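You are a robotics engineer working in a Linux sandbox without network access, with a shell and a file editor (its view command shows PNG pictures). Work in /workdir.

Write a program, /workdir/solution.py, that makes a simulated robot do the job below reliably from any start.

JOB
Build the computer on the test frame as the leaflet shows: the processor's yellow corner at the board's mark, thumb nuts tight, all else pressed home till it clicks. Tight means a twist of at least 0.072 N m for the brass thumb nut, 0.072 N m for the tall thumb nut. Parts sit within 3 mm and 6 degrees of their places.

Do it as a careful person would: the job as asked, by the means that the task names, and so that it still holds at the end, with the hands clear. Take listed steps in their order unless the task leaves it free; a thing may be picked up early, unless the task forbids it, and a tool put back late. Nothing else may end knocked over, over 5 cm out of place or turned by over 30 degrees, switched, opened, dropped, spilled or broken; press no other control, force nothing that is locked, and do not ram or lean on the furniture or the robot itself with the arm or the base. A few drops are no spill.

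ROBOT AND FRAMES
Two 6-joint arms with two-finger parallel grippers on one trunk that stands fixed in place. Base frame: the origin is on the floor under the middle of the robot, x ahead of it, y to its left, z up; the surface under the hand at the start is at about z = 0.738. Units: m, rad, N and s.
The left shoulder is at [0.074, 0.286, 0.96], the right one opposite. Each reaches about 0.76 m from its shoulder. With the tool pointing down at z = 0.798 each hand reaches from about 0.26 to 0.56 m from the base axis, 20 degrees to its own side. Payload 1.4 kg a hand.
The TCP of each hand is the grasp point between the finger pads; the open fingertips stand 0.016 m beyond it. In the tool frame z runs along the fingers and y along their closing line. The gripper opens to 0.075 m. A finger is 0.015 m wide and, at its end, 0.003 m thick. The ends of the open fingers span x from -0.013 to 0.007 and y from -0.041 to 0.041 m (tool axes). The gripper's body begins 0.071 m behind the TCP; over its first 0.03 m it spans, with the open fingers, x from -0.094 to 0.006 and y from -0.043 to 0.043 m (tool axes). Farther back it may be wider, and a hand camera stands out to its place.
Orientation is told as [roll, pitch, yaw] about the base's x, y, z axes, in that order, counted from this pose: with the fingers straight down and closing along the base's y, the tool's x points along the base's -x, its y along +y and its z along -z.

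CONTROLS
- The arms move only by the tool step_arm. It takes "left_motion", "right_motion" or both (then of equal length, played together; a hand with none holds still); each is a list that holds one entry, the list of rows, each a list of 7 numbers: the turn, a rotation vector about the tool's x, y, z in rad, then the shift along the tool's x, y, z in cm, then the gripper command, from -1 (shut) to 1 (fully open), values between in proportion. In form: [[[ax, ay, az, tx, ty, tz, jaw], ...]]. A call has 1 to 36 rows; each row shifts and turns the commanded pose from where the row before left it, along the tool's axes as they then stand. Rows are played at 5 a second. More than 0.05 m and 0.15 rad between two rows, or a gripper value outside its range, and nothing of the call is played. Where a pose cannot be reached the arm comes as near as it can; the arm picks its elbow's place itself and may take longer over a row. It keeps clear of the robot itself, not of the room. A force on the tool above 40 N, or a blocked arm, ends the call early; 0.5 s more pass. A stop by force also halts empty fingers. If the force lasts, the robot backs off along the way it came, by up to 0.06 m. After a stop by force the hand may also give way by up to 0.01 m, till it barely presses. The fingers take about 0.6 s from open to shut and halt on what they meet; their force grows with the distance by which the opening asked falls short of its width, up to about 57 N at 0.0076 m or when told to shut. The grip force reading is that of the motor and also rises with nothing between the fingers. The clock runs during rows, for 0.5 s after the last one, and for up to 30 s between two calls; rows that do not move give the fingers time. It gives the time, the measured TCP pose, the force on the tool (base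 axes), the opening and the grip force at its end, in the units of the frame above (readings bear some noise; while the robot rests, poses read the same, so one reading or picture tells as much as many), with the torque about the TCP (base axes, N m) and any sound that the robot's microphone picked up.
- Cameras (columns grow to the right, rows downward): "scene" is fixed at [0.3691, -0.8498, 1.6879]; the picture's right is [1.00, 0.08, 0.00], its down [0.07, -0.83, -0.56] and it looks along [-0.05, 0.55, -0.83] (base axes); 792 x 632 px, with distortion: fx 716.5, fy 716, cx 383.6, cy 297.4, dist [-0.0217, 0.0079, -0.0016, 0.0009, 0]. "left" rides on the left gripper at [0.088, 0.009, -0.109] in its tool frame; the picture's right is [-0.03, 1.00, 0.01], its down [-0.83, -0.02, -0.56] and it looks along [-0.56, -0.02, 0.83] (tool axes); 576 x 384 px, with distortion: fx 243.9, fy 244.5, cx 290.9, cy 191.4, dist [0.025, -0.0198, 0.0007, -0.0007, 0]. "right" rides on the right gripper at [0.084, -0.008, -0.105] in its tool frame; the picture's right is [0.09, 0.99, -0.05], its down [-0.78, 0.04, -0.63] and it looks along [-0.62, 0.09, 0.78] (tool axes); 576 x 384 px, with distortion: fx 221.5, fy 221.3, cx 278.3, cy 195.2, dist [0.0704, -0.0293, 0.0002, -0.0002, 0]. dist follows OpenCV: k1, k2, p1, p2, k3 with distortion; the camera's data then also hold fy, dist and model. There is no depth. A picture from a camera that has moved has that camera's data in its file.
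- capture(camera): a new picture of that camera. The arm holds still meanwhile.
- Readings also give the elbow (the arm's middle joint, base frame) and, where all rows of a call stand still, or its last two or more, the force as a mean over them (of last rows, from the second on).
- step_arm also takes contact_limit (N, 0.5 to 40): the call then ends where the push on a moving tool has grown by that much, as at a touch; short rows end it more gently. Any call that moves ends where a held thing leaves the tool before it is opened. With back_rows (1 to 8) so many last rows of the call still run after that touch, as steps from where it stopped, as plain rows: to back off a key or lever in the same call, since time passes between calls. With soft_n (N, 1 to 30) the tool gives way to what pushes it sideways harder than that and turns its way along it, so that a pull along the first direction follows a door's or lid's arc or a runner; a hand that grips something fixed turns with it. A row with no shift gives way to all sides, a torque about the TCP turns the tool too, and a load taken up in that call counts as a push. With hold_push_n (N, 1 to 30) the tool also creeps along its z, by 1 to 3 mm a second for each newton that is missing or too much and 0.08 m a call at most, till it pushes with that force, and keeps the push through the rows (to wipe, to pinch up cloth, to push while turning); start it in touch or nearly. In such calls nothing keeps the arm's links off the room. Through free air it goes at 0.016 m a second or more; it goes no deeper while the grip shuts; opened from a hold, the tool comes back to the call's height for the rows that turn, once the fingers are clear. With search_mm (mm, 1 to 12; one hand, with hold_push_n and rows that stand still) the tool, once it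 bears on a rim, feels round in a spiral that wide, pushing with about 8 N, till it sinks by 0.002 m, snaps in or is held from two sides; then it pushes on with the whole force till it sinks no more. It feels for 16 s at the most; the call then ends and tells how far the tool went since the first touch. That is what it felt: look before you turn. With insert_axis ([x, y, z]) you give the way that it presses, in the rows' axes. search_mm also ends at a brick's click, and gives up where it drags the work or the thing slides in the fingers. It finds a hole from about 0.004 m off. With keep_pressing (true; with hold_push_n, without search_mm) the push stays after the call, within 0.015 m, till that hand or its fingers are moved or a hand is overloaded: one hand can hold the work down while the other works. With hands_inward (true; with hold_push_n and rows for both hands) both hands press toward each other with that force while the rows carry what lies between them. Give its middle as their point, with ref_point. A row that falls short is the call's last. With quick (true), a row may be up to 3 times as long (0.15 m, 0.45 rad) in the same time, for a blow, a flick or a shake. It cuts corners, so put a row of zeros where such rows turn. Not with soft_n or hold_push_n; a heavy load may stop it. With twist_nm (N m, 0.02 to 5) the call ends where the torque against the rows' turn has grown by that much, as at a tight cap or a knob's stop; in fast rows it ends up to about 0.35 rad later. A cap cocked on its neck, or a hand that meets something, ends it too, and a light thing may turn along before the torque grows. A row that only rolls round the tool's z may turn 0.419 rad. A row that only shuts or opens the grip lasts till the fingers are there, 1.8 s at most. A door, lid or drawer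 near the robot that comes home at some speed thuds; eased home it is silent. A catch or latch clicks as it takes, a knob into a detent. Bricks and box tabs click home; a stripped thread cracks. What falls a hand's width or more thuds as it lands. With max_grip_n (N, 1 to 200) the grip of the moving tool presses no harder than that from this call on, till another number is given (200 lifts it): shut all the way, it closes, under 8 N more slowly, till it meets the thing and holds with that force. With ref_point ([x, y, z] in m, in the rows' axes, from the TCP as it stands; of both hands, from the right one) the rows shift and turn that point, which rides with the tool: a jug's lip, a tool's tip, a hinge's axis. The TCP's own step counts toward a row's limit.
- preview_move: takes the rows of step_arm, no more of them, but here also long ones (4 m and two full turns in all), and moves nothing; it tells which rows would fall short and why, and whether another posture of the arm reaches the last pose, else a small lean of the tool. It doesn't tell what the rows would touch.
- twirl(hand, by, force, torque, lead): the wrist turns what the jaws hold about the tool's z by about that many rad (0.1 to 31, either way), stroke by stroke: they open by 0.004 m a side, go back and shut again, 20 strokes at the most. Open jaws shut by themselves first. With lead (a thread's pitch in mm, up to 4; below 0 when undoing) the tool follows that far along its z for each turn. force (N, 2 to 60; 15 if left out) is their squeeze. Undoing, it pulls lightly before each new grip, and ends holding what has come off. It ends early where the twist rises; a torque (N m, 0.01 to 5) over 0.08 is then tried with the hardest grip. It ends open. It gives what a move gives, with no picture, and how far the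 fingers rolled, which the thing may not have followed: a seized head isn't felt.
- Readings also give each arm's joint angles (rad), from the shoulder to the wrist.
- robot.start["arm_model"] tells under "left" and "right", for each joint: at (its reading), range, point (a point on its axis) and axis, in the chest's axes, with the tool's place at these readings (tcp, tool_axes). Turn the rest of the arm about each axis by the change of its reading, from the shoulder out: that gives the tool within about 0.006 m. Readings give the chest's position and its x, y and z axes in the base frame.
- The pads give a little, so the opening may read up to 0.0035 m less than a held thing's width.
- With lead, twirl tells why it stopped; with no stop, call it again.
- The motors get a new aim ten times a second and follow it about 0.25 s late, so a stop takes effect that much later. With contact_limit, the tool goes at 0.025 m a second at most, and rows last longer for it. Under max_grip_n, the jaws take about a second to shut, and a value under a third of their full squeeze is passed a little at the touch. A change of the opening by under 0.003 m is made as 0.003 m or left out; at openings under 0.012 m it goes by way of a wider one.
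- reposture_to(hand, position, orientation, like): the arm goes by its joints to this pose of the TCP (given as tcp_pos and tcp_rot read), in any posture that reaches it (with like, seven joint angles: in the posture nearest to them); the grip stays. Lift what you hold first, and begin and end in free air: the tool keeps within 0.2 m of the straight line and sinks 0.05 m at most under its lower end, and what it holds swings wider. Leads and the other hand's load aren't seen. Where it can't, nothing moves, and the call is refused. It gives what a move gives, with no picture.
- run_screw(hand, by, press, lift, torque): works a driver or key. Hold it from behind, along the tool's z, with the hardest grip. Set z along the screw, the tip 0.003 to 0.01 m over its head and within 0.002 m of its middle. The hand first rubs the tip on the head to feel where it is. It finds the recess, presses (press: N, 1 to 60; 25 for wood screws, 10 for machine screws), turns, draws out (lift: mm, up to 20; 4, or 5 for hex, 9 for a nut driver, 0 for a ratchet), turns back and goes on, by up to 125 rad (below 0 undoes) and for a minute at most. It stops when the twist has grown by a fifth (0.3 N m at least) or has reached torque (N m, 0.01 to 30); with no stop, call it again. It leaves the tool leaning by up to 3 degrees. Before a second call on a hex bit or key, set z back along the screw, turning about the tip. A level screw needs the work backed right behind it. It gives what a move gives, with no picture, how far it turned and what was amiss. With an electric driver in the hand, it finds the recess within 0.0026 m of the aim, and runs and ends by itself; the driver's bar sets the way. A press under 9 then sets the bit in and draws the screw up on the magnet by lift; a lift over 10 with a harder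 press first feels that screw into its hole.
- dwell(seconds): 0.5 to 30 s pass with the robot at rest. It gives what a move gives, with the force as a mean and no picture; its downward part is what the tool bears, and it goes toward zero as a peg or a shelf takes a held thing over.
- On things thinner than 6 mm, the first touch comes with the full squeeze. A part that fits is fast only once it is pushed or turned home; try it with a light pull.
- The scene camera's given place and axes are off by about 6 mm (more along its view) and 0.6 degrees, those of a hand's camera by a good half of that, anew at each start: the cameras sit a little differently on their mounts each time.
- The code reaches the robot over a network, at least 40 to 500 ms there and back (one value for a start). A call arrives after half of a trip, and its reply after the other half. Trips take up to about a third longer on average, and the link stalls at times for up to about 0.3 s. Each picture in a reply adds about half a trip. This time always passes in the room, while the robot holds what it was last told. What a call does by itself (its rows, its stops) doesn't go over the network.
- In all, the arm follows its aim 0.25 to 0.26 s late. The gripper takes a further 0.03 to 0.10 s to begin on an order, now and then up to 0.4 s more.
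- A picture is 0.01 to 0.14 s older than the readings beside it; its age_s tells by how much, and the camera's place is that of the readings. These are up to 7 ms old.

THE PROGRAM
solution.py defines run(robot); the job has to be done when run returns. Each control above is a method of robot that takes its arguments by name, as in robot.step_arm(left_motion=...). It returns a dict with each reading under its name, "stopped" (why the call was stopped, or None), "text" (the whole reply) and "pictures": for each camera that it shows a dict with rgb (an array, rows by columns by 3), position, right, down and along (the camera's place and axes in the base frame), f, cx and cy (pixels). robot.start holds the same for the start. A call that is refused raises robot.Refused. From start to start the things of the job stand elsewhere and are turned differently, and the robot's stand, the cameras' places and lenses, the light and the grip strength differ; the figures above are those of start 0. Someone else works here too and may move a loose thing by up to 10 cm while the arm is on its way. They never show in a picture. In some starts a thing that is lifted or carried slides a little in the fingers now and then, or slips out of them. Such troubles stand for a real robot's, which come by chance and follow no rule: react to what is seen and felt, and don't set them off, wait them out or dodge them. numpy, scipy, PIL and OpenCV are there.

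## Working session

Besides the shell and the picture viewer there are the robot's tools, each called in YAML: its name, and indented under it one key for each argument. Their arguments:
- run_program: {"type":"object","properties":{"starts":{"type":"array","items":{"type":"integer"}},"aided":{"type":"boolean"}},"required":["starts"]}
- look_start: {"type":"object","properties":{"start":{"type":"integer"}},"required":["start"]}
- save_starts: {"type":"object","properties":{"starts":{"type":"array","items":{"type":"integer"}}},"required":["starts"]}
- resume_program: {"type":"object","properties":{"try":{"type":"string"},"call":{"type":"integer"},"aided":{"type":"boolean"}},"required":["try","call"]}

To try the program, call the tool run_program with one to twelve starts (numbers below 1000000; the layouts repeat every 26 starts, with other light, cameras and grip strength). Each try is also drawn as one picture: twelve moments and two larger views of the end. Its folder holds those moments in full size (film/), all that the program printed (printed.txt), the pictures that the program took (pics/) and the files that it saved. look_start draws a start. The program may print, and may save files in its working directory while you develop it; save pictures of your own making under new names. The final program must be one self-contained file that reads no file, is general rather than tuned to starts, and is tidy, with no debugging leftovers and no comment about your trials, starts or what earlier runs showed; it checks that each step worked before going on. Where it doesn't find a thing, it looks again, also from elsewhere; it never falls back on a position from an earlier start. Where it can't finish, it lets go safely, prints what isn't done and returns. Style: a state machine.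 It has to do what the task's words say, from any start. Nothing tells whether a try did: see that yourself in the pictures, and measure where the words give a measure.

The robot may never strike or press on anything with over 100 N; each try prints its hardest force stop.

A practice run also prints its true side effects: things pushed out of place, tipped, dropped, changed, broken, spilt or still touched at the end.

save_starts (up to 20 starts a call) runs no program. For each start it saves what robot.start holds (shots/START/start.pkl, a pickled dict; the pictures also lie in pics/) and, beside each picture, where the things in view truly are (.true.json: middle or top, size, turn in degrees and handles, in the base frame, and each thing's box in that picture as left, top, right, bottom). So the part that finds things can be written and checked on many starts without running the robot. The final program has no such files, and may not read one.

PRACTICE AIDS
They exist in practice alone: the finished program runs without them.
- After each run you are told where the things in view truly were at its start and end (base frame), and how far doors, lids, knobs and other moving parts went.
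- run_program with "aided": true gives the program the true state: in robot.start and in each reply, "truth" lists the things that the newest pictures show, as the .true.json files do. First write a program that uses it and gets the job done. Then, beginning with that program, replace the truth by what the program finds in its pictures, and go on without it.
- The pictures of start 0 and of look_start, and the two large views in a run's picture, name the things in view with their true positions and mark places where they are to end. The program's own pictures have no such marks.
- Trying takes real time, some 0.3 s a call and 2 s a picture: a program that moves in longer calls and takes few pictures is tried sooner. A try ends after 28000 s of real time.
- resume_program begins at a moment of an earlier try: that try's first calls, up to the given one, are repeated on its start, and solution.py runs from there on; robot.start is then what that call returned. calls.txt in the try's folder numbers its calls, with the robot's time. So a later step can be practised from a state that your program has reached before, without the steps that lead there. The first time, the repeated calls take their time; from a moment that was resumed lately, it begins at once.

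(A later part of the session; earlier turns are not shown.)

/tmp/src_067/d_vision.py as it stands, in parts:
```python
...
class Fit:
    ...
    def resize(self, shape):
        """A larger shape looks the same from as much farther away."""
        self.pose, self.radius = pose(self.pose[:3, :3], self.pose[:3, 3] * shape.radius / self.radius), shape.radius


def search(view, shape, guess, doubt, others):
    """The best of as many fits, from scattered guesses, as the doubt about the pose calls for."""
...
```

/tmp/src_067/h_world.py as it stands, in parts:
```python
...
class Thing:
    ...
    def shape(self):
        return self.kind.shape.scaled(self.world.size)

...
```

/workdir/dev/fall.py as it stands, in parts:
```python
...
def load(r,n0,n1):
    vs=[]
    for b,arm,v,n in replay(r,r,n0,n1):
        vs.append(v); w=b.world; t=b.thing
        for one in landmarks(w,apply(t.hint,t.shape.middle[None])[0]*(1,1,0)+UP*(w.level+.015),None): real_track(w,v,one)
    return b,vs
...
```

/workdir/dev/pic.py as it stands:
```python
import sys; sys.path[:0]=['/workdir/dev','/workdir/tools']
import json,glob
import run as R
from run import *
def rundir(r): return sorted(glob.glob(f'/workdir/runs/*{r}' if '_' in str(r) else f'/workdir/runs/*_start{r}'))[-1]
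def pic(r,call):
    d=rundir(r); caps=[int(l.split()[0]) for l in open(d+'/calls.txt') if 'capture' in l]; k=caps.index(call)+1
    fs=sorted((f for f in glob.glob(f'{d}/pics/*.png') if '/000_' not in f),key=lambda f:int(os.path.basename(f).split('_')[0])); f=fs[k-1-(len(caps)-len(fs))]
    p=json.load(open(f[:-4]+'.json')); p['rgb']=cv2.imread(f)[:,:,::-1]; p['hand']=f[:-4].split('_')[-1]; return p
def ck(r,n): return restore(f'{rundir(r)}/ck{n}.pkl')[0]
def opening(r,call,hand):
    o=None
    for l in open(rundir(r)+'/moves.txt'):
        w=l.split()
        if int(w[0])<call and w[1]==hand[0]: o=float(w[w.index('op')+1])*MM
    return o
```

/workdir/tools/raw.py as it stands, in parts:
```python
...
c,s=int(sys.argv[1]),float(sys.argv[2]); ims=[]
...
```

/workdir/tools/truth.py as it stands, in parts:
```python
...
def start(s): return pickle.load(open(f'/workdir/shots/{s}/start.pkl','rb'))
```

```bash
cd /workdir && cat src/l_handling.py
```

```text
# ---------------------------------------------------------------------------------------------
# Taking, passing on and setting down
# ---------------------------------------------------------------------------------------------

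FINGERTIP = np.array([(-6.5, 0, END), (6.5, 0, END)]) * MM


class Moved(Setback):
    """A part lies otherwise than the plan assumed."""


def inspect(world, arm, *things):
    """Refine the poses of things from one new picture. Tells whether the last of them was seen."""
    view = world.look(arm)
    return [world.track(view, thing) for thing in things][-1]


def landmarks(world, point, but):
    """The larger things that lie near a point."""
    near = [thing for thing in world.known([but]) if thing.parent is world.table and thing.kind is not CARRIER
            and thing.shape.radius > 0.025 and norm(thing.middle - point) < 0.16 + thing.shape.radius]
    return sorted(near, key=lambda thing: norm(thing.middle - point) - thing.shape.radius)[:3]


def observe(world, point, distance, earlier=(), steepness=0.85, thing=None):
    """Bring the camera of an empty hand to bear on a point, from another direction than the earlier ones."""
    def preference(directions):
        return 4 * abs(directions[:, 2] + steepness) + sum(2 * np.exp(-norm(directions - old) ** 2 / 0.15) for old in earlier)

    options = [(*vantage(world, arm, point, distance, preference, thing), arm) for arm in world.arms if not world.held_by(arm)]
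    _, T, arm = min(options, key=lambda option: option[0])
    if T is None:
        raise Setback("no place to look from")
    with arm.venturing(T):
        go(world, arm, T)
    return arm


def witnesses(world, thing):
    """Bring the other hand's camera to bear on a held part, across the view of the hand that holds it, if it can be done."""
    def preference(directions):
        return 3 * abs(directions[:, 2] + 0.5) + 4 * (directions @ own_view) ** 2

    point, other = thing.T[:3, 3], world.other(thing.parent)
    own_view = unit(point - thing.parent.camera().T[:3, 3])
    cost, T = vantage(world, other, point, 0.14 + 0.6 * thing.shape.radius, preference, thing)
    trace('witness', cost)  #DBG
    if cost > 7:
        return []
    try:
        travel(world, other, T)
    except Setback:
        withdraw(world, other)
        return []
    return [other]


def reassess(world, thing):
    """Find out anew, with both cameras, how a part sits in the fingers. Tells whether that worked."""
    helpers = witnesses(world, thing)
    thing.doubt(1 + 2 * len(helpers))
    seen = [inspect(world, eye, thing) for eye in [*helpers, thing.parent]]
    return seen[0] is not False and any(seen)


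def look_round(world, point, distance, count, earlier=()):
    """Pictures of a place from several new directions."""
    views = []
    for _ in range(count):
        directions = [unit(point - view.arm.camera().T[:3, 3]) for view in [*earlier, *views]]
        views.append(world.look(observe(world, point, distance, directions)))
        for thing in landmarks(world, point, None):
            world.track(views[-1], thing)
    return views


def glances(world, thing, distance, count, steepness=0.65):
    """Look at a thing from one direction after another. Yields whether it was seen."""
    directions = []
    for _ in range(count):
        arm = observe(world, thing.middle, distance, directions, steepness, thing)
        directions.append(unit(thing.middle - arm.camera().T[:3, 3]))
        yield inspect(world, arm, *thing.chain())


def shows(world, thing, distance):
    """Whether a thing is seen where it is believed to be."""
    return any(glances(world, thing, distance, 3, 0.85))


def make_sure_of(world, thing):
    """Look at a thing until it is clear which way round it lies."""
    looks = glances(world, thing, 0.12 + thing.shape.radius, 3)
    seen = [next(looks) for _ in range(3) if thing.certainty < 100]
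    if False in seen and True not in seen:
        raise Setback(f"the {thing.kind.name} is not where it was thought to be")


def level_roll(thing):
    """Give a round part that lies on its side axes of which one is level."""
    x, y, z = thing.T[2, :3]
    if len(thing.kind.turns) > 4 and abs(z) < 0.7 and not isinstance(thing.parent, Arm):
        thing.relabel(turn(2, np.arctan2(y, x)))


def holding(arm, thing):
    """Whether the jaws stand as they should on a part. If they miss a thin edge, they hold the narrower cover well enough."""
    slack = 9 if thing.kind in (PROCESSOR, MEMORY) and thing.grasp.width > 0.03 else 4.5
    return -slack * MM < arm.opening - thing.grasp.width * thing.world.size < 2.5 * MM


def close_on(world, arm, thing, grasp):
    """Shut the jaws, which square and centre the part between them."""
    arm.relax()
    arm.grip(0, thing.kind.squeeze)
    thing.grasp = grasp
    if not holding(arm, thing):
        arm.grip(0, thing.kind.squeeze)
    if not holding(arm, thing):
        raise Setback(f"the jaws stopped at {arm.opening / MM:.1f} mm on the {thing.kind.name}")
    closing = arm.T[:3, 1]
    along = unit(np.cross(closing, UP if thing.parent is not world.other(arm) else arm.T[:3, 2]))
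    jaws = pose(np.c_[along, closing, np.cross(along, closing)], apply(arm.T, grasp.bite[None])[0])
    thing.attach(arm, covariance=thing.play(jaws, (1.5, 0.7 + thing.wobble / 2, 3), (0.5, 2, 0.3)))
    thing.wobble = thing.kind.wobble
    arm.weight, arm.load_middle = thing.kind.weight, apply(thing.pose.T, thing.shape.middle[None])[0]
    square, thing.looks = thing.pose.placed() @ grasp.tool(world.size) @ shift(grasp.bite), 0
    world.belief.update(square.J[::2], -to_twist(square.T)[::2], np.diag(np.array([0.015, 0.015, 0.4 * MM]) ** -2))


def advance(world, arm, thing, aim, retreat):
    """Bring the open jaws round a part, looking on the way. retreat(T, distance) gives the line of approach."""
    for distance in (0.02, 0):
        hand = aim()
        if arm.room(hand) < 0.012:
            raise Moved(f"the {thing.kind.name} is out of this grasp's reach")
        arm.line(retreat(hand, distance), 0.008)
        arm.settle(retreat(hand, distance), 1.2, 2.5, 3)
        inspect(world, arm, *thing.chain())
        if astray(hand, aim()) > 0.5:
            arm.line(retreat(hand, STAND_OFF), 0.008)
            raise Moved(f"the {thing.kind.name} lies otherwise than was thought")
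    arm.settle(arm.unswung(aim(), aim()[:3, 3]), 1, 0.7, 4)


def check_hold(world, thing, *helpers):
    seen = [inspect(world, eye, thing) for eye in (thing.parent, *helpers)]
    if not holding(thing.parent, thing) or False in seen and True not in seen:
        raise Setback(f"the {thing.kind.name} does not sit in the fingers as it should")


def seize(world, thing, leg):
    """Take hold of a part where it lies. For a thin one the fingertips go right down to the table."""
    def aim():
        return raised(thing.T, -plunge) @ leg.turned @ leg.grasp.tool(world.size) @ leg.misfit

    def roomy(opening):
        return beside.gap(np.array([planned, backed_off(planned, 0.02)]), hand_balls(arm, opening)).min() > 0.003

    plunge = min(0.7 + 0.5 * sum(thing.failures.values()), 1.5) * MM * (thing.kind is PROCESSOR)
    arm, planned, least = leg.arm, aim(), gape(world, leg.grasp, norm(to_twist(leg.misfit)[:3]))
    beside = Clutter(-np.inf, Clutter.around(world).groups, world.chart)
    arm.jaws = next(filter(roomy, np.minimum(least + np.array([0.008, 0.004]), FULL_OPENING)), least)
    go(world, arm, backed_off(planned, 0.045))
    if inspect(world, arm, *landmarks(world, thing.middle, thing), thing) is False:
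        raise Setback(f"the {thing.kind.name} is not where it was")
    level_roll(thing)
    change = to_twist(inverse(planned) @ aim())
    if norm(change[:3]) > 0.12 or norm(change[3:]) > 0.008:
        raise Moved(f"the {thing.kind.name} lies otherwise than was thought")
    advance(world, arm, thing, aim, backed_off)
    if apply(aim(), FINGERTIP)[:, 2].min() < world.level + 0.5 * MM:
        bear_down(arm, aim(), aim()[:3, 3], 2)
    tool = leg.grasp.tool(world.size)
    thing.relabel(leg.turned @ tool @ leg.misfit @ inverse(tool))
    close_on(world, arm, thing, leg.grasp)
    inspect(world, arm, thing)


def work_loose(world, thing, holder):
    """Rock a held part out of its slot, and see that its holder does not come up with it."""
    def slot_height():
        view, eye = world.look(arm), arm.camera().T
        fit = max((search(view, holder.shape, inverse(eye) @ T, holder.freedom() + spread(0.7, 1.5), world.bodies(view, [holder]))
                   for T in (holder.T, thing.T @ inverse(slot))), key=lambda fit: fit.quality)
        trace('loose', fit.quality * 100, (eye @ fit.pose @ slot - start)[2, 3] * 1e3, (thing.T - start)[2, 3] * 1e3)  #DBG
        return (eye @ fit.pose @ slot if fit.quality > 0.4 else start)[2, 3]

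    arm, start, steps = thing.parent, thing.T, np.arange(1, 25)
    slot = inverse(holder.T) @ start
    at_rest = slot_height()
    for swing in (3, 5, 7):
        rocking = shift(np.outer(steps, 0.5 * MM * UP)) @ start @ turn(0, swing * DEG * np.sin(steps * np.pi / 3))
        arm.follow(arm.nearest(rocking @ inverse(thing.pose.T)), free=False)
        if slot_height() - at_rest < 0.003 + 0.35 * (thing.T - start)[2, 3]:
            return
        arm.line(start @ inverse(thing.pose.T), 0.002, free=False)
    let_go(world, thing, holder)
    raise Setback(f"the {thing.kind.name} sticks in the {holder.kind.name}")


def take(world, thing, leg):
    """Pick a part up."""
    arm, holder = leg.arm, thing.parent
    seize(world, thing, leg)
    if holder in world.of_kind(TRAY):
        work_loose(world, thing, holder)
    arm.line(lifted(arm, arm.T, arm.T[2, 3] + 0.03), 0.006)
    check_hold(world, thing)
    trace('held', (apply(inverse(thing.pose.T), leg.grasp.bite[None])[0] - leg.grasp.point * world.size) @ thing.T[:3, :3].T * 1e3, 'c%.0f' % thing.certainty)  #DBG


def let_go(world, thing, support):
    """Open the jaws and draw the hand back."""
    arm = thing.parent
    arm.relax()
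    thing.attach(support, covariance=thing.play(shift(thing.middle), *((1.5, 1) if support is world.table else (2.5, (1, 1, 3)))))
    if support is world.table and angle_from_up(thing.T[:3, 2]) < 0.2:
        lying = thing.pose.placed()
        world.belief.update(lying.J[:2], np.array([-lying.T[2, 1], lying.T[2, 0]]), np.eye(2) / (thing.kind.wobble * DEG) ** 2)
    arm.grip(gape(world, thing.grasp))
    arm.follow([*straight(arm.T, backed_off(arm.T, 0.012), 0.005), backed_off(arm.T, 0.024), backed_off(arm.T)])


def slide(world, thing, leg):
    """Slide a thing along the table, with all that it carries."""
    arm = leg.arm
    seize(world, thing, leg)
    arm.weight, thing.home = 0.0, thing.T if thing.home is None else thing.home
    try:
        for pull in (2, 3.5, 5):
            arm.haul(leg.station @ inverse(thing.pose.T), unit((leg.station - thing.T)[:3, 3]) * pull * thing.kind.weight - UP)
            if norm((leg.station - thing.T)[:2, 3]) < 0.005:
                break
    except Setback:
        thing.attach(world.table)
        raise
    let_go(world, thing, world.table)
    thing.doubt(1)
    if not inspect(world, arm, thing):
        raise Setback(f"the {thing.kind.name} did not slide as it should")


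def drag(world, thing, leg):
    """Draw a part along the table with the shut fingertips."""
    arm, middle, move = leg.arm, thing.middle, (leg.station - thing.T)[:3, 3]
    arm.jaws = 0.001
    go(world, arm, raised(leg.touch, 0.025))
    if inspect(world, arm, *landmarks(world, middle, thing), thing) is False:
        raise Setback(f"the {thing.kind.name} is not where it was")
    hand = arm.nearest(shift(thing.middle - middle) @ leg.touch)
    arm.line(raised(hand, 0.007), 0.006)
    arm.settle(raised(hand, 0.007), 2, 3, 3)
    arm.line(hand, 0.002, free=False)
    bear_down(arm, hand, apply(hand, END * MM * UP[None])[0], 4)
    trace('down', (arm.T - hand)[:3, 3] * 1e3, arm.reply[arm.hand + "_force"])  #DBG
    arm.haul(shift(move) @ raised(hand, (arm.T - hand)[2, 3]), (2 + thing.kind.weight) * (unit(move) - 2 * UP))
    trace('drawn', (arm.T - hand)[:3, 3] * 1e3, arm.reply[arm.hand + "_force"])  #DBG
    arm.relax()
    thing.lose()
    thing.hint = shift(0.7 * move) @ thing.hint
    arm.line(raised(arm.T, 0.03), 0.008)


def withdraw(world, arm):
    """After a mishap: note if a part has been dropped, and back off from all that is close."""
    thing = world.held_by(arm)
    arm.grip(arm.jaws, arm.squeeze)
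    if thing and arm.opening < 0.5 * MM:
        thing.lose()
    if not world.held_by(arm) and not arm.jaws and arm.opening > 0.5 * MM:
        arm.grip(arm.opening + 0.01)
    clutter, balls = Clutter.around(world, arm), load_balls(world, arm)
    if clutter.gap(arm.T, balls) < 0.02:
        ways = [] if world.held_by(arm) else [arm.T, backed_off(arm.T), arm.T @ shift((0, 0, -0.05))]
        ways += list(shift(0.04 * yaws(8)[:, :3, 0]) @ arm.T) if arm.T[2, 3] > world.level + 0.11 else []
        ways = np.array([*ways, lifted(arm, arm.T, arm.T[2, 3] + 0.035)])
        barred = (arm.room(ways) < 0) + sum(norm(arm.angles(ways) - q) < 0.03 for q in arm.balked)
        if not barred.all():
            way = ways[np.argmax(clutter.gap(ways, balls, 0.05) - barred)]
            with arm.venturing(way):
                arm.line(way, 0.008, free=False)
    if arm.stopped:
        arm.resync()


def withdraw_both(world):
    """An empty hand backs off first. One that cannot may be hemmed in by the other."""
    for arm in sorted(world.arms, key=lambda arm: bool(world.held_by(arm))):
        try:
            withdraw(world, arm)
        except (Setback, arm.robot.Refused):
            withdraw(world, world.other(arm))
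            park(world, world.other(arm))
            withdraw(world, arm)


def discard(world, thing):
    """Lay a part on a free bit of table, as flat as may be, however it sits in the fingers."""
    arm, spots = thing.parent, free_spots(world, thing)
    hands = np.array([*turn(1, np.pi - np.array([0, 0.35, 0.7])), *thing.kind.rests @ inverse(thing.pose.T)])
    hands = (yaws(12)[:, None] @ hands).reshape(-1, 4, 4)
    balls, middles = load_balls(world, arm), apply(hands @ thing.pose.T, thing.shape.middle[None])[:, 0]
    heights = middles[:, 2] - (apply(hands, balls[:, :3])[..., 2] - balls[:, 3]).min(1)
    hands = (shift(spots)[:, None] @ shift(np.outer(heights - 0.008, UP) - middles) @ hands).reshape(-1, 4, 4)
    costs = 300 * np.tile(heights, len(spots)) + norm(arm.angles(hands) - arm.q)
    usable = np.flatnonzero(np.minimum(arm.room(hands), arm.room(raised(hands, 0.04))) > 0.05)
    usable = usable[Clutter.around(world, but=[thing]).gap(raised(hands[usable], 0.01), balls) > 0.008]
    if not len(usable):
        raise Setback(f"no room to lay the {thing.kind.name} down")
    hand = hands[usable[costs[usable].argmin()]]
    go(world, arm, raised(hand, 0.04))
    arm.line(hand, 0.005, free=False)
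    thing.lose()
    arm.grip(arm.opening + 0.015)
< truncated lines 318-323 >
... T @ inverse(thing.pose.T)
    if arm.room(hand) < 0.008:
        raise Moved(f"the {thing.kind.name} cannot be brought there as it sits in the fingers")
    go(world, arm, hand)


def set_down(world, thing, station):
    arm = thing.parent
    carry(world, thing, raised(station, 0.022))
    inspect(world, arm, *landmarks(world, thing.middle, thing), thing)
    hand = station @ inverse(thing.pose.T)
    arm.line(raised(hand, 0.005), 0.008)
    arm.settle(raised(hand, 0.005), 1.5, 3, 2)
    arm.line(raised(hand, -0.001), 0.002, free=False)
    push(thing, station, 2.5)
    let_go(world, thing, world.table)
    if not inspect(world, arm, thing):
        raise Setback(f"the {thing.kind.name} did not stay where it was set down")


def hand_over(world, thing, leg):
    """Pass a part to the other hand."""
    def aim():
        return thing.T @ leg.taker.tool(world.size)

    def retreat(T, distance):
        return T @ shift((0, 0, -distance))

    giver, taker = leg.arm, world.other(leg.arm)
    carry(world, thing, leg.meeting)
    sure = inspect(world, giver, thing) and thing.kind is not MEMORY and not thing.failures
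    if not holding(giver, thing) or not (sure or reassess(world, thing)):
        raise Setback(f"the {thing.kind.name} does not sit in the fingers as it should")
    taker.jaws = gape(world, leg.taker) + 0.004
    travel(world, taker, retreat(aim(), ARMS_LENGTH))
    if not inspect(world, taker, thing):
        raise Setback(f"the {taker.hand} hand does not see the {thing.kind.name}")
    taker.line(retreat(aim(), 0.04))
    inspect(world, taker, thing)
    advance(world, taker, thing, aim, retreat)
    close_on(world, taker, thing, leg.taker)
    giver.grip(gape(world, leg.grasp) + 0.004)
    giver.follow([*straight(giver.T, retreat(giver.T, 0.02), 0.007), retreat(giver.T, 0.04), retreat(giver.T, ARMS_LENGTH)])
    check_hold(world, thing, giver)


# ---------------------------------------------------------------------------------------------
# Fitting, pressing and tightening
# ---------------------------------------------------------------------------------------------

PECKS = np.array([turn(2, 2.4 * k)[:3, 0] * 0.45 * MM * max(k - 5, 0) ** 0.5 * bool(k % 5) for k in range(28)])
TIGHT, LEAST_TURNS, MOST_TURNS = 0.11, 7, 11


class Seat:
    """Where a part belongs, on another thing."""

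    def __init__(self, world, kind, base, place):
        self.world, self.kind, self.base, self.place = world, kind, world.of_kind(base)[0], place
        self.part, self.way, self.done, self.setbacks = None, UPRIGHT, False, 0
        self.presses, self.wound, self.tight = 0, 0.0, False

    def placed(self):
        return self.base.placed() @ self.world.sized(self.place) @ self.way

    @property
    def T(self):
        return self.placed().T

    def marks(self):
        """The things by which the seat is located. The first carries the others."""
        return list(dict.fromkeys(self.base.chain() + self.world.of_kind(FRAME)))


def bear_down(arm, hand, point, force):
    """With the hand straight above or below a pose, push down at a point until it sinks no more."""
    for _ in range(5):
        height = arm.T[2, 3]
        arm.exert(raised(hand, height - hand[2, 3]), -force * UP, point)
        if arm.T[2, 3] > height - 0.4 * MM:
            return


def push(thing, T, force):
    bear_down(thing.parent, T @ inverse(thing.pose.T), T[:3, 3], force)


def peck(arm, hand, point):
    """Lift the hand a little, bring it down at a pose, and push lightly."""
    if arm.T[2, 3] < hand[2, 3] - 0.002:
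        arm.line(raised(arm.T, hand[2, 3] + 0.003 - arm.T[2, 3]), 0.003, free=False)
    hand = arm.unswung(hand, point)
    way = [*arm.nodded(arm.T, [max(hand[2, 3] + 0.004 - arm.T[2, 3], 0)]), *arm.nodded(hand, np.array([5, 5, 3, 1, -0.5, -2]) * MM)]
    arm.exert(way[-1], -1.5 * UP, point, way)
    bear_down(arm, hand, point, 4)


def overhang(thing):
    """How far the fingertips reach below a held part."""
    return -apply(inverse(thing.pose.T), FINGERTIP)[:, 2].min()


def insert(world, thing, seat):
    """Guide a held part into its seat, feeling round for it if it lands on the rim, and press it home.

    A long part that its hand's camera sees end on is first held up for the other hand to look at, and feels round
    with its far end, which the fingers hide."""
    def aim(height, offset=0.0, swing=0.0):
        return shift(offset + height * UP) @ seat.T @ turn(2, swing) @ inverse(thing.pose.T)

    def sight():
        for eye in [*helpers, arm]:
            if eye is not arm:
                eye.unforeseen.loosen(np.eye(6) * 0.006 ** 2)
            view = world.look(eye)
            *shown, seen = [world.track(view, one) for one in [*seat.marks(), thing]]
            logged(world, eye, [*seat.marks(), thing])  #DBG
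            if eye is not arm and not seen:
                helpers.clear()
        if False in shown and True not in shown:
            raise Setback(f"the {seat.marks()[0].kind.name} does not show where it was")
        if not holding(arm, thing) or arm.room(np.array([aim(0), aim(mouth + 0.003)])).min() < 0.008:
            raise Setback(f"the {thing.kind.name} has slid too far in the fingers")
        return (thing.T - seat.T)[:3, 3]

    arm, mouth, drift = thing.parent, thing.kind.mouth * world.size, np.zeros(3)
    helpers, hover = [], mouth + 0.005 + 0.02 * thing.shape.radius
    if thing.kind is MEMORY and thing.grasp.lean > 0.3:
        go(world, arm, lifted(arm, aim(0), aim(0.07)[2, 3]))
        helpers += witnesses(world, thing)
        thing.doubt(0.2 * len(helpers))
        sight()
        helpers.clear()
    carry(world, thing, raised(seat.T, mouth + 0.016))
    sight()
    arm.line(aim(hover), 0.002)
    arm.settle(aim(hover), 3, 4, 3)
    sight()
    away = unit((seat.T - arm.camera().T)[:3, 3] * (1, 1, 0))
    for count, spot in enumerate(PECKS + 0.8 * np.outer(PECKS @ away, away)):
        swing = np.cross(away, spot)[2] / thing.shape.radius * (thing.kind is MEMORY)
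        peck(arm, aim(mouth, spot + drift, swing), seat.T[:3, 3])
        helpers += witnesses(world, thing) if count in (2, 13) and not helpers else []
        if count % 7 == 6 and helpers:
            thing.doubt(0.5)
        miss = sight()
        trace('peck', *spot[:2] * 1e3, to_twist(inverse(seat.T) @ thing.T) * 1e3)  #DBG
        if thing.kind is MEMORY and miss[2] > mouth + 1.5 * MM:
            push(thing, thing.T, 10)
            miss = sight()
        if count and miss[2] < -5 * MM and not clicked(arm):
            raise Setback(f"the {thing.kind.name} cannot be where it seems to be")
        entered = miss[2] < mouth - 1.2 * MM and norm(miss[:2]) < 2.5 * MM
        if thing.kind.clicks and (entered or count % 3 == 2 and norm(miss[:2]) < 0.8 * MM) and norm(thing.grasp.point[:2]) < 0.03:
            seat.part = thing  # if the arm is stopped now, the part is left where it is
            arm.grip(0)
            if press(arm, arm.T, seat.T[:3, 3]) or entered and not thing.kind.handed:
                return
            seat.part = None
            miss = sight()
        if clicked(arm) or (miss[2] < max(mouth - 2.5 * MM, 1.3 * MM) and norm(miss[:2]) < 2.5 * MM):
            return
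        if (miss[2] < overhang(thing) + 1 * MM or thing.kind is PROCESSOR and count > 2) and norm(miss[:2]) < 0.75 * MM:
            return
        if norm((miss - spot)[:2]) > 3.5 * MM:
            arm.line(raised(arm.T, 0.01), 0.004, free=False)
            arm.settle(aim(hover), 2, 4, 3)
        drift = np.clip(drift + 0.4 * (spot - miss) * (1, 1, 0), -2 * MM, 2 * MM)
    raise Setback(f"the {thing.kind.name} does not go into its seat")


def clicked(arm):
    return "snap" in arm.heard or "click" in arm.heard


def press(arm, hand, point):
    """With the hand about a pose, press down on a point, harder and harder. Tells whether it clicked."""
    start = arm.T[2, 3]
    for force in np.unique(np.minimum((9, 15, 20, 24, 27, 30, 33), arm.strength(hand, point))):
        if clicked(arm) or norm(arm.reply[arm.hand + "_force"]) > 35 or arm.T[2, 3] < min(start, hand[2, 3]) - 0.005:
            break
        bear_down(arm, hand, point, force)
        trace('press', force, (arm.T - hand)[:3, 3] * 1e3, arm.reply[arm.hand + "_force"])  #DBG
    bear_down(arm, hand, point, 2)
    return clicked(arm)


def rub(arm, hand, T):
    """Work a part at T off any guide on which it has caught, with the fingertips going to and fro on it."""
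    bear_down(arm, hand, T[:3, 3], 4)
    hand = raised(hand, (arm.T - hand)[2, 3])
    for axis, (place, pull) in itertools.product((0, 1, 0), ((3, 2), (-3, -2), (0, 1))):
        arm.haul(shift(place * MM * T[:3, axis]) @ hand, pull * T[:3, axis] - 4 * UP)
        trace('rub', (arm.T - hand)[:3, 3] @ T[:3, :3] * 1e3)  #DBG
    arm.relax()


def press_home(world, thing, seat):
    """Press on the middle of a part that stands in the mouth of its seat, with the fingertips or with the jaws shut on
    it. Returns the arm that did it."""
    def aim():
        return thing.T @ leg.turned @ leg.grasp.tool(world.size)

    grips = Grips(world, thing, thing.kind.presses)
    costs, ways = grips.at(thing.T)
    for a, g in np.argwhere(np.isfinite(costs) & thing.kind.clicks):
        costs[a, g] += 0.4 * max(30 - world.arms[a].strength(thing.T @ ways[a, g] @ grips.tools[g], thing.middle), 0)
    if not np.isfinite(costs.min()):
        raise Setback(f"no fingertip reaches the top of the {thing.kind.name}")
    a, g = np.unravel_index(costs.argmin(), costs.shape)
    arm, leg = world.arms[a], Leg(world.arms[a], grips.grasps[g], ways[a, g])
    trace('presser', 'LR'[a], leg.grasp.lean / DEG, leg.grasp.width * 1e3, costs.min())  #DBG
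    arm.jaws = 0.001
    thing.failures[arm.hand, leg.grasp] += 1
    if leg.grasp.width:
        seize(world, thing, leg)
        arm.grip(0)
        if not press(arm, arm.T, thing.middle):
            upright = min(seat.T @ thing.kind.turns, key=lambda T: astray(thing.T, T))
            rub(arm, arm.nearest(upright @ inverse(thing.pose.T)), upright)
            press(arm, arm.T, thing.middle)
        let_go(world, thing, seat.base)
        return arm
    go(world, arm, raised(aim(), 0.022))
    inspect(world, arm, *thing.chain())
    arm.line(raised(aim(), 0.003), 0.006)
    arm.settle(raised(aim(), 0.003), 0.7, 1.5)
    arm.line(raised(aim(), -0.002), 0.0015, free=False)
    if thing.kind is PROCESSOR:
        rub(arm, aim(), thing.T)
    else:
        press(arm, aim(), apply(aim(), leg.grasp.bite[None])[0])
    arm.line(raised(aim(), 0.022), 0.008)
    return arm


def sits(world, thing, seat, arm, height):
    """Whether a part is seen within some height over its seat: from where a hand is, or else from elsewhere."""
    directions = []
    for attempt in range(3):
        arm = observe(world, thing.middle, 0.16, directions, 0.65, thing) if attempt else arm
        directions.append(unit(thing.middle - arm.camera().T[:3, 3]))
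        seen = inspect(world, arm, *seat.marks(), thing)
        miss = min(to_twist(inverse(seat.T) @ thing.T @ thing.kind.turns), key=norm)
        trace('sits', miss * 1e3)  #DBG
        skew = norm(miss[:2 if thing.kind in NUTS else 3])
        if seen and norm(miss[3:5]) < 2.5 * MM and miss[5] < height and skew < 0.025 + max(MM, height - 2 * MM) / thing.shape.radius:
            return True
    return False


def stroke_for(world, nut, seat):
    """The arm and grasp that can turn a nut farthest at a time, and the angles that the stroke goes through."""
    grips, angles = Grips(world, nut), np.arange(360, -360, -10) * DEG
    hands = (raised(seat.T, 0.001) @ turn(2, angles[:36]))[:, None] @ grips.tools
    costs = np.tile(grips.by_clearance(hands, grips.by_reach(hands), grips.clutter), (2, 1, 1))
    best, best_merit = None, 0
    for a, g in np.argwhere(np.isfinite(costs).sum(0) > 8):
        arm, grasp = world.arms[a], grips.grasps[g]
        jumps = abs(np.diff(arm.angles(np.tile(hands[:, g], (2, 1, 1))), axis=0, prepend=0)).max(1)
        good = (costs[:, a, g] < grasp.cost + grasp.lean ** 2 + 1.4) & (jumps < 0.35)
        for run in np.split(np.arange(72), np.flatnonzero(~good)):
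            run = run[1:][:21]
            merit = (len(run) - 2) / (1 + costs[run, a, g].mean() + 3 * max(abs(grasp.lean) - 0.35, 0)) if len(run) > 4 else 0
            if merit > best_merit:
                best, best_merit = (arm, grasp, angles[run]), merit
    return best


def twist_borne(arm, leads):
    """The twist about the upright that best explains how much more the commands lead the joints."""
    J = adjoint(pose(arm.T[:3, :3], -0.01 * arm.T[:3, 2])) @ jacobian(arm.hand, arm.q)
    likely = np.diag([0.1, 0.1, 1, 5, 5, 5]) ** 2
    return -(likely @ J @ np.linalg.solve(J.T @ likely @ J + np.diag(0.5 * arm.band(arm.q) * STIFFNESS) ** 2, leads * STIFFNESS))[2]


def tighten(world, nut, seat, arm, grasp, angles):
    """Run a nut down its stud, stroke by stroke, until the pads slip on it. Tells whether it bears enough twist."""
    def hand(angle):
        return raised(seat.T, (1.5 if arm.jaws else -0.5) * MM) @ turn(2, angle) @ grasp.tool(world.size)

    def sweep(start, end):
        arm.follow(hand(np.linspace(start, end, int(abs(end - start) / 0.23) + 2)), free=False, quick=True)

    def leads(opening):
        """Mean lead of the commands in small steps over one facet of the nut's head."""
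        readings = []
        arm.grip(opening)
        for step in (9, 18, 27, 36):
            arm.follow([hand(trial - step * DEG)], free=False)
            readings.append(arm.lead())
        arm.grip(wide)
        sweep(trial - 36 * DEG, trial)
        return np.mean(readings, 0)

    first, last, trial, twist = angles[0], angles[-1], angles.mean() + 18 * DEG, 0.0
    arm.jaws = wide = gape(world, grasp)
    go(world, arm, backed_off(hand(first)))
    inspect(world, arm, *seat.marks(), nut)
    advance(world, arm, seat.base, lambda: hand(first), backed_off)
    nut.attach(seat.base, seat.placed() @ shift(UP * MM), spread(1, (0.5, 0.5, 1.5)))
    strokes = 0 if seat.wound and not seat.tight else 1
    while True:
        for _ in range(strokes):
            arm.grip(0)
            if arm.opening < 0.006:
                raise Setback(f"the jaws missed the {nut.kind.name}")
            seat.wound += (first - last) / (2 * np.pi)
            sweep(first, last)
            arm.grip(wide)
            sweep(last, first)
        if seat.wound > LEAST_TURNS or not strokes:
            sweep(first, trial)
            idle = leads(wide)
            twist = twist_borne(arm, leads(0) - idle)
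            trace('twist %.1f %.3f' % (seat.wound, twist))  #DBG
            if twist > TIGHT or seat.wound > MOST_TURNS:
                break
            sweep(trial, first)
        inspect(world, arm, *seat.marks())
        arm.settle(hand(first), 1.5, 1.5, 2)
        strokes = round(4.5 / (first - last))
    arm.line(backed_off(arm.T), 0.008)
    return twist > TIGHT
```

```bash
cd /workdir && ls shots | tr '\n' ' '; ls; ls shots/0 shots/0/pics 2>/dev/null; python -c "
from PIL import Image
print(Image.open('runs/068_start449/film/00_0s.png').size)"; ls v | head -50 | tr '\n' ' '
```

```text
0 1 10 11 12 13 14 15 16 17 18 19 2 20 21 22 23 24 25 26 27 3 4 5 52 6 7 8 9 NOTES.md
data
dev
pics
runs
shots
solution.py
src
start0
tools
v
shots/0:
pics
start.pkl

shots/0/pics:
000_left.json
000_left.png
000_left.true.json
000_right.json
000_right.png
000_right.true.json
000_scene.json
000_scene.png
000_scene.true.json
(640, 400)
a.png b.png c.png 
```

```bash
cd /workdir && cat > /tmp/leaf.py <<'E'
import glob,re,cv2,numpy as np
seen={}
for d in sorted(glob.glob('runs/*_start*')):
    s=int(re.search(r'start(\d+)',d).group(1))
    f=sorted(glob.glob(d+'/film/00_*.png'))
    if f: seen[s]=f[0]
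print(len(seen),sorted(set(s%26 for s in seen)))
ks=sorted(seen)[-12:]
ims=[cv2.putText(cv2.imread(seen[k]),str(k),(5,20),0,.7,(0,255,255),2) for k in ks]
ims=[cv2.resize(i,(480,300),interpolation=cv2.INTER_AREA) for i in ims]
cv2.imwrite('v/a.png',np.vstack([np.hstack(ims[i:i+3]) for i in range(0,12,3)]))
E
python /tmp/leaf.py
```

```text
85 [0, 1, 2, 3, 4, 5, 6, 7, 8, 9, 10, 11, 12, 13, 14, 15, 16, 17, 18, 19, 20, 21, 22, 23, 24, 25]
```

View /workdir/start0/pics/000_scene.png

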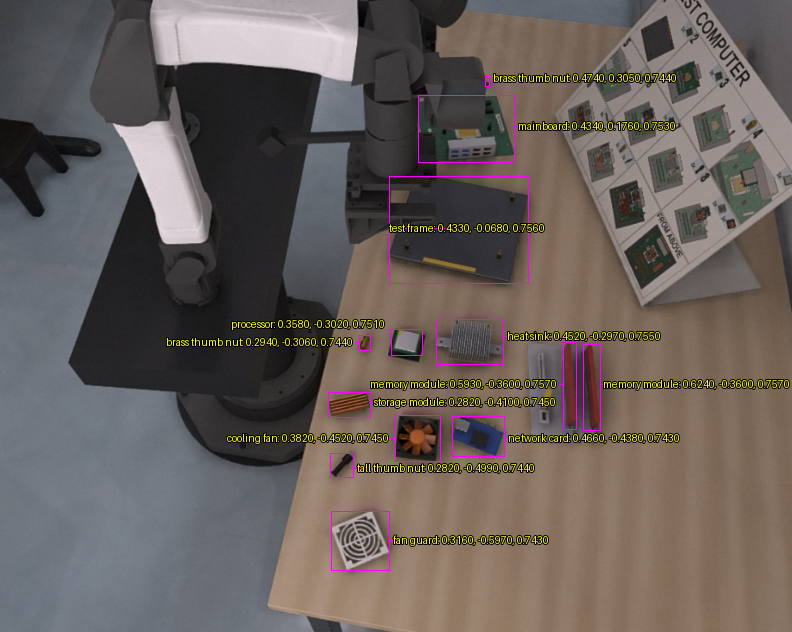

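```bash
cd /workdir && cat > /tmp/leaf.py <<'E'
import glob,re,cv2,numpy as np,pickle
ref=cv2.imread('shots/0/pics/000_scene.png')
# corners in start 0: top-left, top-right, bottom-right, bottom-left of the sheet
src=np.float32([(672,-22),(800,186),(641,306),(556,109)]); W,H=600,520
H0=cv2.getPerspectiveTransform(src,np.float32([(0,0),(W,0),(W,H),(0,H)]))
R=cv2.warpPerspective(ref,H0,(W,H),flags=cv2.INTER_CUBIC)
sift=cv2.SIFT_create()
mask=cv2.fillConvexPoly(np.zeros(ref.shape[:2],np.uint8),src.astype(int),255)
up=lambda i:cv2.resize(i,None,fx=2,fy=2,interpolation=cv2.INTER_CUBIC)
k0,d0=sift.detectAndCompute(up(ref),up(mask))
files={}
for f in glob.glob('shots/*/pics/000_scene.png'): files[int(f.split('/')[1])]=f
for f in glob.glob('runs/*/pics/000_scene.png'): files[int(re.search(r'start(\d+)',f).group(1))]=f
out={}
for s,f in sorted(files.items()):
    im=cv2.imread(f); k,d=sift.detectAndCompute(up(im),None)
    m=[a for a,b in cv2.BFMatcher().knnMatch(d0,d,k=2) if a.distance<.8*b.distance]
    if len(m)<8: print(s,'no'); continue
    Hm,inl=cv2.findHomography(np.float32([k[a.trainIdx].pt for a in m])/2,np.float32([k0[a.queryIdx].pt for a in m])/2,cv2.RANSAC,2.)
    if Hm is None or inl.sum()<15: print(s,'few',end='; '); continue
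    out[s]=cv2.warpPerspective(im,H0@Hm,(W,H),flags=cv2.INTER_CUBIC)
pickle.dump(out,open('/tmp/leaf.pkl','wb')); print(len(files),len(out),sorted(set(s%26 for s in out)))
ks=list({s%26:s for s in out}.values())[:20]
ims=[cv2.putText(cv2.resize(out[k],(360,312),interpolation=cv2.INTER_AREA),str(k),(5,20),0,.7,(0,0,255),2) for k in ks]
while len(ims)%5: ims.append(ims[0]*0)
cv2.imwrite('v/a.png',np.vstack([np.hstack(ims[i:i+5]) for i in range(0,len(ims),5)]))
E
python /tmp/leaf.py
```

```text
98 98 [0, 1, 2, 3, 4, 5, 6, 7, 8, 9, 10, 11, 12, 13, 14, 15, 16, 17, 18, 19, 20, 21, 22, 23, 24, 25]
```

View /workdir/v/a.png

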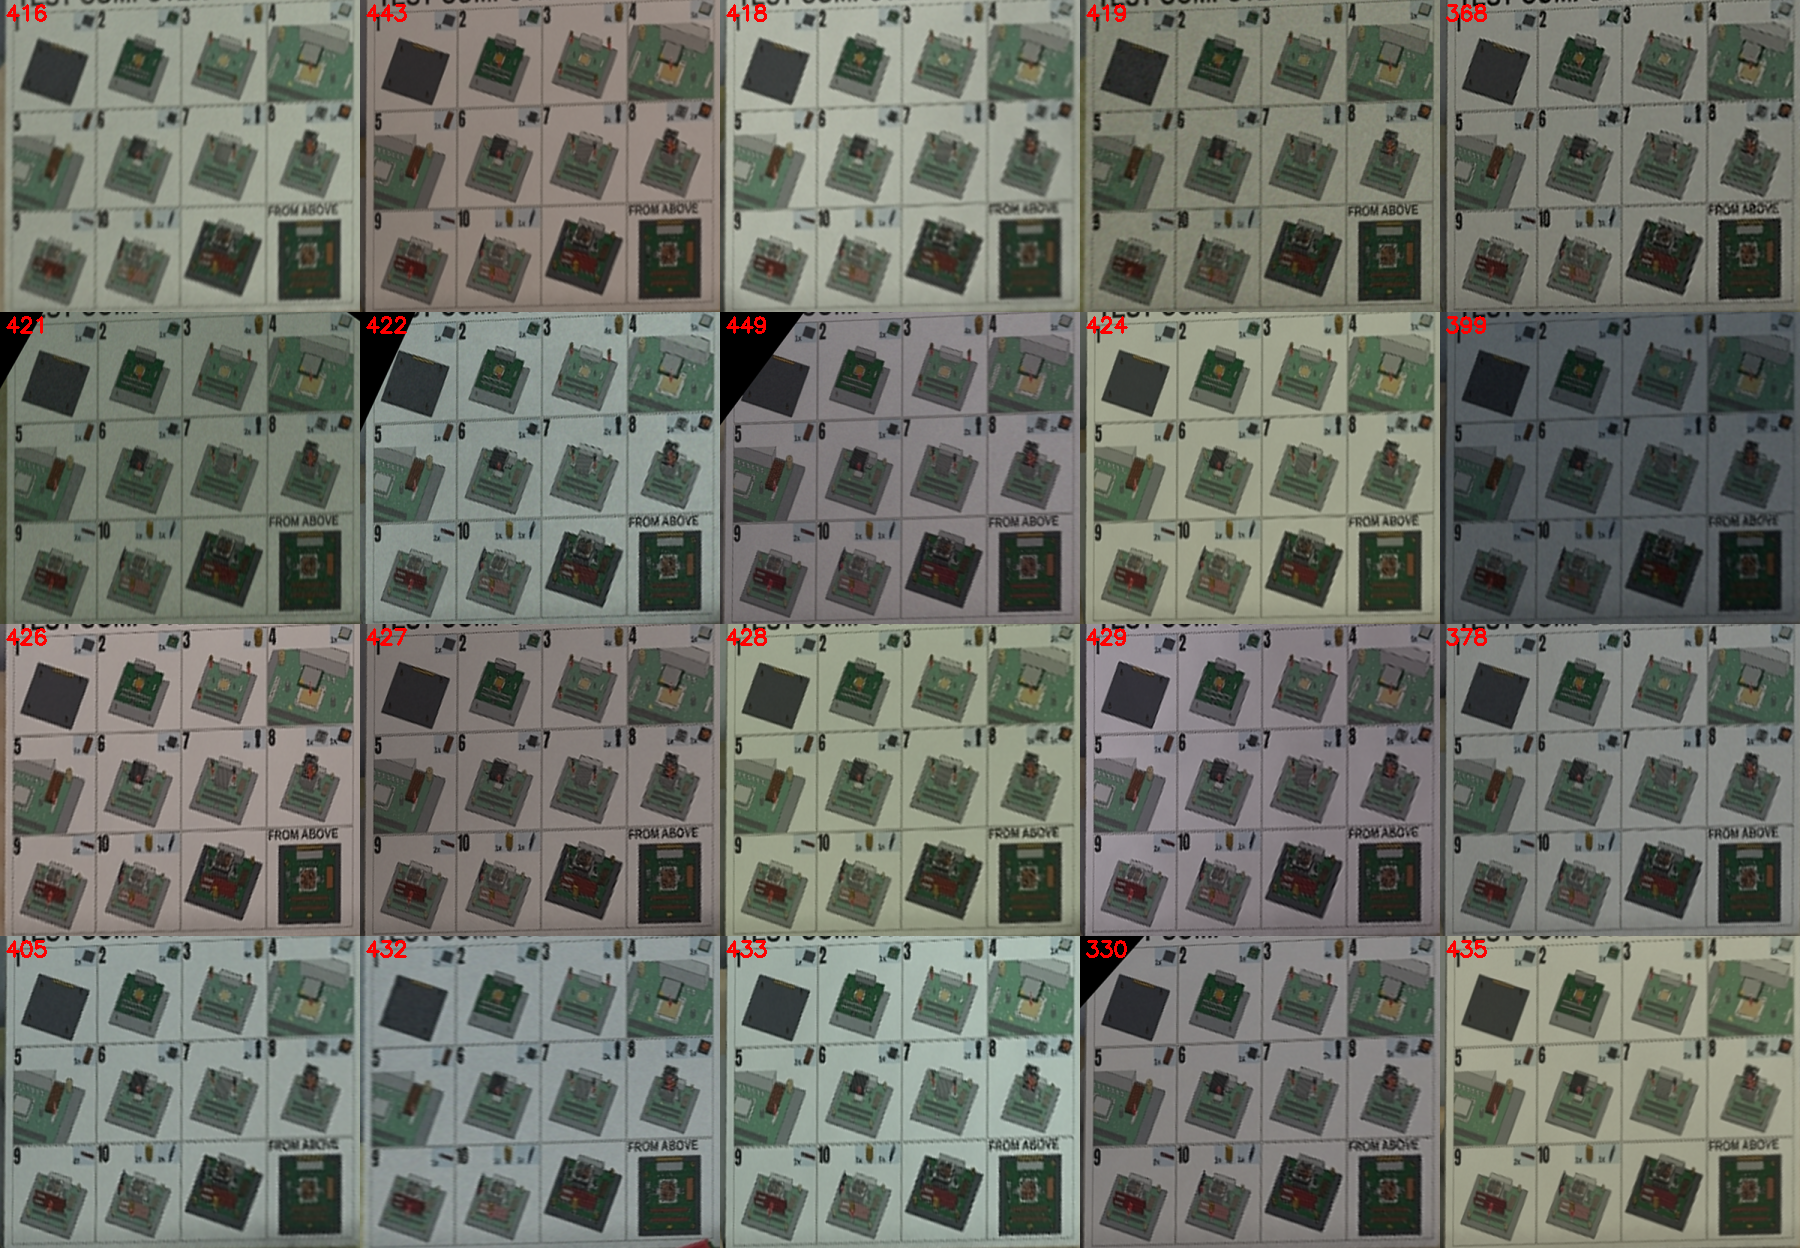

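```bash
cd /workdir && python - <<'E'
import pickle,cv2,numpy as np
out=pickle.load(open('/tmp/leaf.pkl','rb')); g=lambda i:cv2.GaussianBlur(cv2.cvtColor(i,cv2.COLOR_BGR2GRAY),(0,0),2)
ref=g(out[424]); low=[]
for s,im in out.items():
    im=g(im); c=[]
    for k in range(1,10):
        y,x=k//4*165+20,k%4*145+15
        c.append(cv2.matchTemplate(im[y-8:y+150,x-8:x+135],ref[y:y+142,x:x+127],cv2.TM_CCOEFF_NORMED).max())
    low.append((round(float(min(c)),2),s))
print(sorted(low)[:5])
E
cat tools/raw.py; awk '$4=="capture"{printf "%s:%d ",$1,$2}' runs/068_start449/calls.txt | cut -d' ' -f100-360 | fold -w 4000; ls runs/068_start449/pics | sort -n | sed -n '200,204p'
```

```text
[(-0.13, 20), (0.04, 26), (0.29, 313), (0.3, 369), (0.56, 333)]
"""raw.py cols scale run:call[:x,y,half] ... (x,y,half in overlay pixels) -> v/a.png"""
import sys; sys.path[:0]=['/workdir/dev']
from pic import *
c,s=int(sys.argv[1]),float(sys.argv[2]); ims=[]
for a in sys.argv[3:]:
    r,n,*k=a.split(':'); im=cv2.resize(View(pic(r,int(n)),1,None).rgb[:,:,::-1].clip(0,255),None,fx=2,fy=2,interpolation=cv2.INTER_CUBIC); im=(255*(im.clip(0,255)/255)**.75).astype(np.uint8)
    if k: x,y,h=map(int,k[0].split(',')); im=cv2.getRectSubPix(im,(3*h,2*h),(x,y))
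    im=cv2.resize(im,(int(576*s),int(384*s)),interpolation=cv2.INTER_AREA if im.shape[1]>576*s else cv2.INTER_CUBIC); cv2.putText(im,f'{r}:{n}',(4,14),0,.5,(0,255,255),1); ims.append(im)
while len(ims)%c: ims.append(ims[0]*0)
cv2.imwrite('/workdir/v/a.png',np.vstack([np.hstack(ims[i:i+c]) for i in range(0,len(ims),c)]))
242:368 248:379 253:390 258:401 265:413 270:424 275:435 280:446 285:457 290:467 295:478 300:489 305:499 326:528 328:530 330:535 332:542 335:544 338:547 346:554 348:555 350:561 353:565 357:569 360:572 368:585 369:585 373:590 377:605 382:609 386:612 394:624 399:635 404:645 411:657 418:669 425:681 431:693 437:704 443:715 450:727 457:739 464:751 487:780 489:783 491:787 493:791 496:794 501:797 505:801 507:803 509:808 511:810 515:814 519:817 521:823 523:824 528:828 534:836 549:858 564:880 578:901 591:922 604:942 617:963 632:985 645:1006 676:1046 678:1051 680:1059 684:1079 686:1080 688:1081 691:1084 693:1086 695:1091 702:1098 704:1105 706:1107 710:1110 713:1113 715:1115 717:1121 719:1123 722:1126 725:1130 730:1139 731:1140 734:1143 735:1144 738:1147 739:1148 742:1151 743:1152 746:1156 747:1157 750:1160 751:1161 754:1164 755:1165 758:1169 759:1170 762:1174 763:1174 766:1178 767:1179 770:1182 771:1183 774:1187 775:1187 778:1191 779:1192 782:1195 783:1196 786:1199 787:1200 790:1203 791:1204 794:1208 795:1209 798:1212 799:1213 802:1216 803:1217 806:1220 807:1221 810:1225 811:1225 814:1229 815:1230 818:1233 819:1234 822:1237 823:1238 826:1241 827:1242 830:1245 831:1246 840:1256 841:1256 844:1267 847:1278 849:1280 852:1283 855:1286 859:1294 860:1295 863:1298 864:1298 867:1302 868:1303 871:1307 872:1307 875:1311 876:1312 879:1315 880:1316 883:1320 884:1320 888:1325 889:1325 892:1329 893:1329 896:1333 897:1333 900:1337 901:1337 904:1341 905:1342 908:1345 909:1346 913:1350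 914:1351 917:1354 918:1355 921:1358 922:1359 925:1362 926:1363 929:1367 930:1368 933:1371 934:1372 937:1375 938:1376 942:1380 943:1381 947:1385 948:1386 955:1393 956:1394 959:1397 960:1398 963:1401 964:1402 967:1405 968:1406 974:1414 975:1414 978:1425 981:1446 986:1450 989:1453 992:1457 996:1465 997:1466 1000:1470 1001:1470 1004:1474 1005:1475 1008:1478 1009:1479 1012:1482 1013:1483 1016:1487 1017:1487 1024:1495 1025:1496 1028:1500 1029:1500 1032:1504 1033:1505 1036:1508 1037:1508 1040:1512 1041:1513 1044:1516 1045:1517 1048:1520 1049:1521 1052:1524 1053:1525 1056:1528 1057:1529 1060:1533 1061:1533 1064:1537 1067:1540 1070:1543 1073:1547 1076:1550 1079:1554 1082:1557 1085:1560 1088:1564 1091:1568 1097:1574 1098:1575 1101:1585 1103:1593 1111:1600 1114:1609 1119:1613 1122:1615 1126:1619 1128:1621 1130:1626 1132:1627 1135:1630 1139:1635 1141:1638
261_left.png
265_left.json
265_left.png
268_left.json
268_left.png
```

```bash
cd /workdir && python - <<'E'
import pickle,cv2,numpy as np
out=pickle.load(open('/tmp/leaf.pkl','rb'))
cv2.imwrite('v/b.png',np.hstack([cv2.putText(cv2.resize(out[k],(300,260),interpolation=cv2.INTER_AREA),str(k),(5,20),0,.7,(0,0,255),2) for k in (20,26,313,369,333)]))
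E
rm v/a.png; python tools/raw.py 3 0.9 449:717 449:725 449:730 449:731 449:810 449:811 449:879 449:880 449:1008 449:1009 449:1139 449:1141
```

```text
(no output)
```

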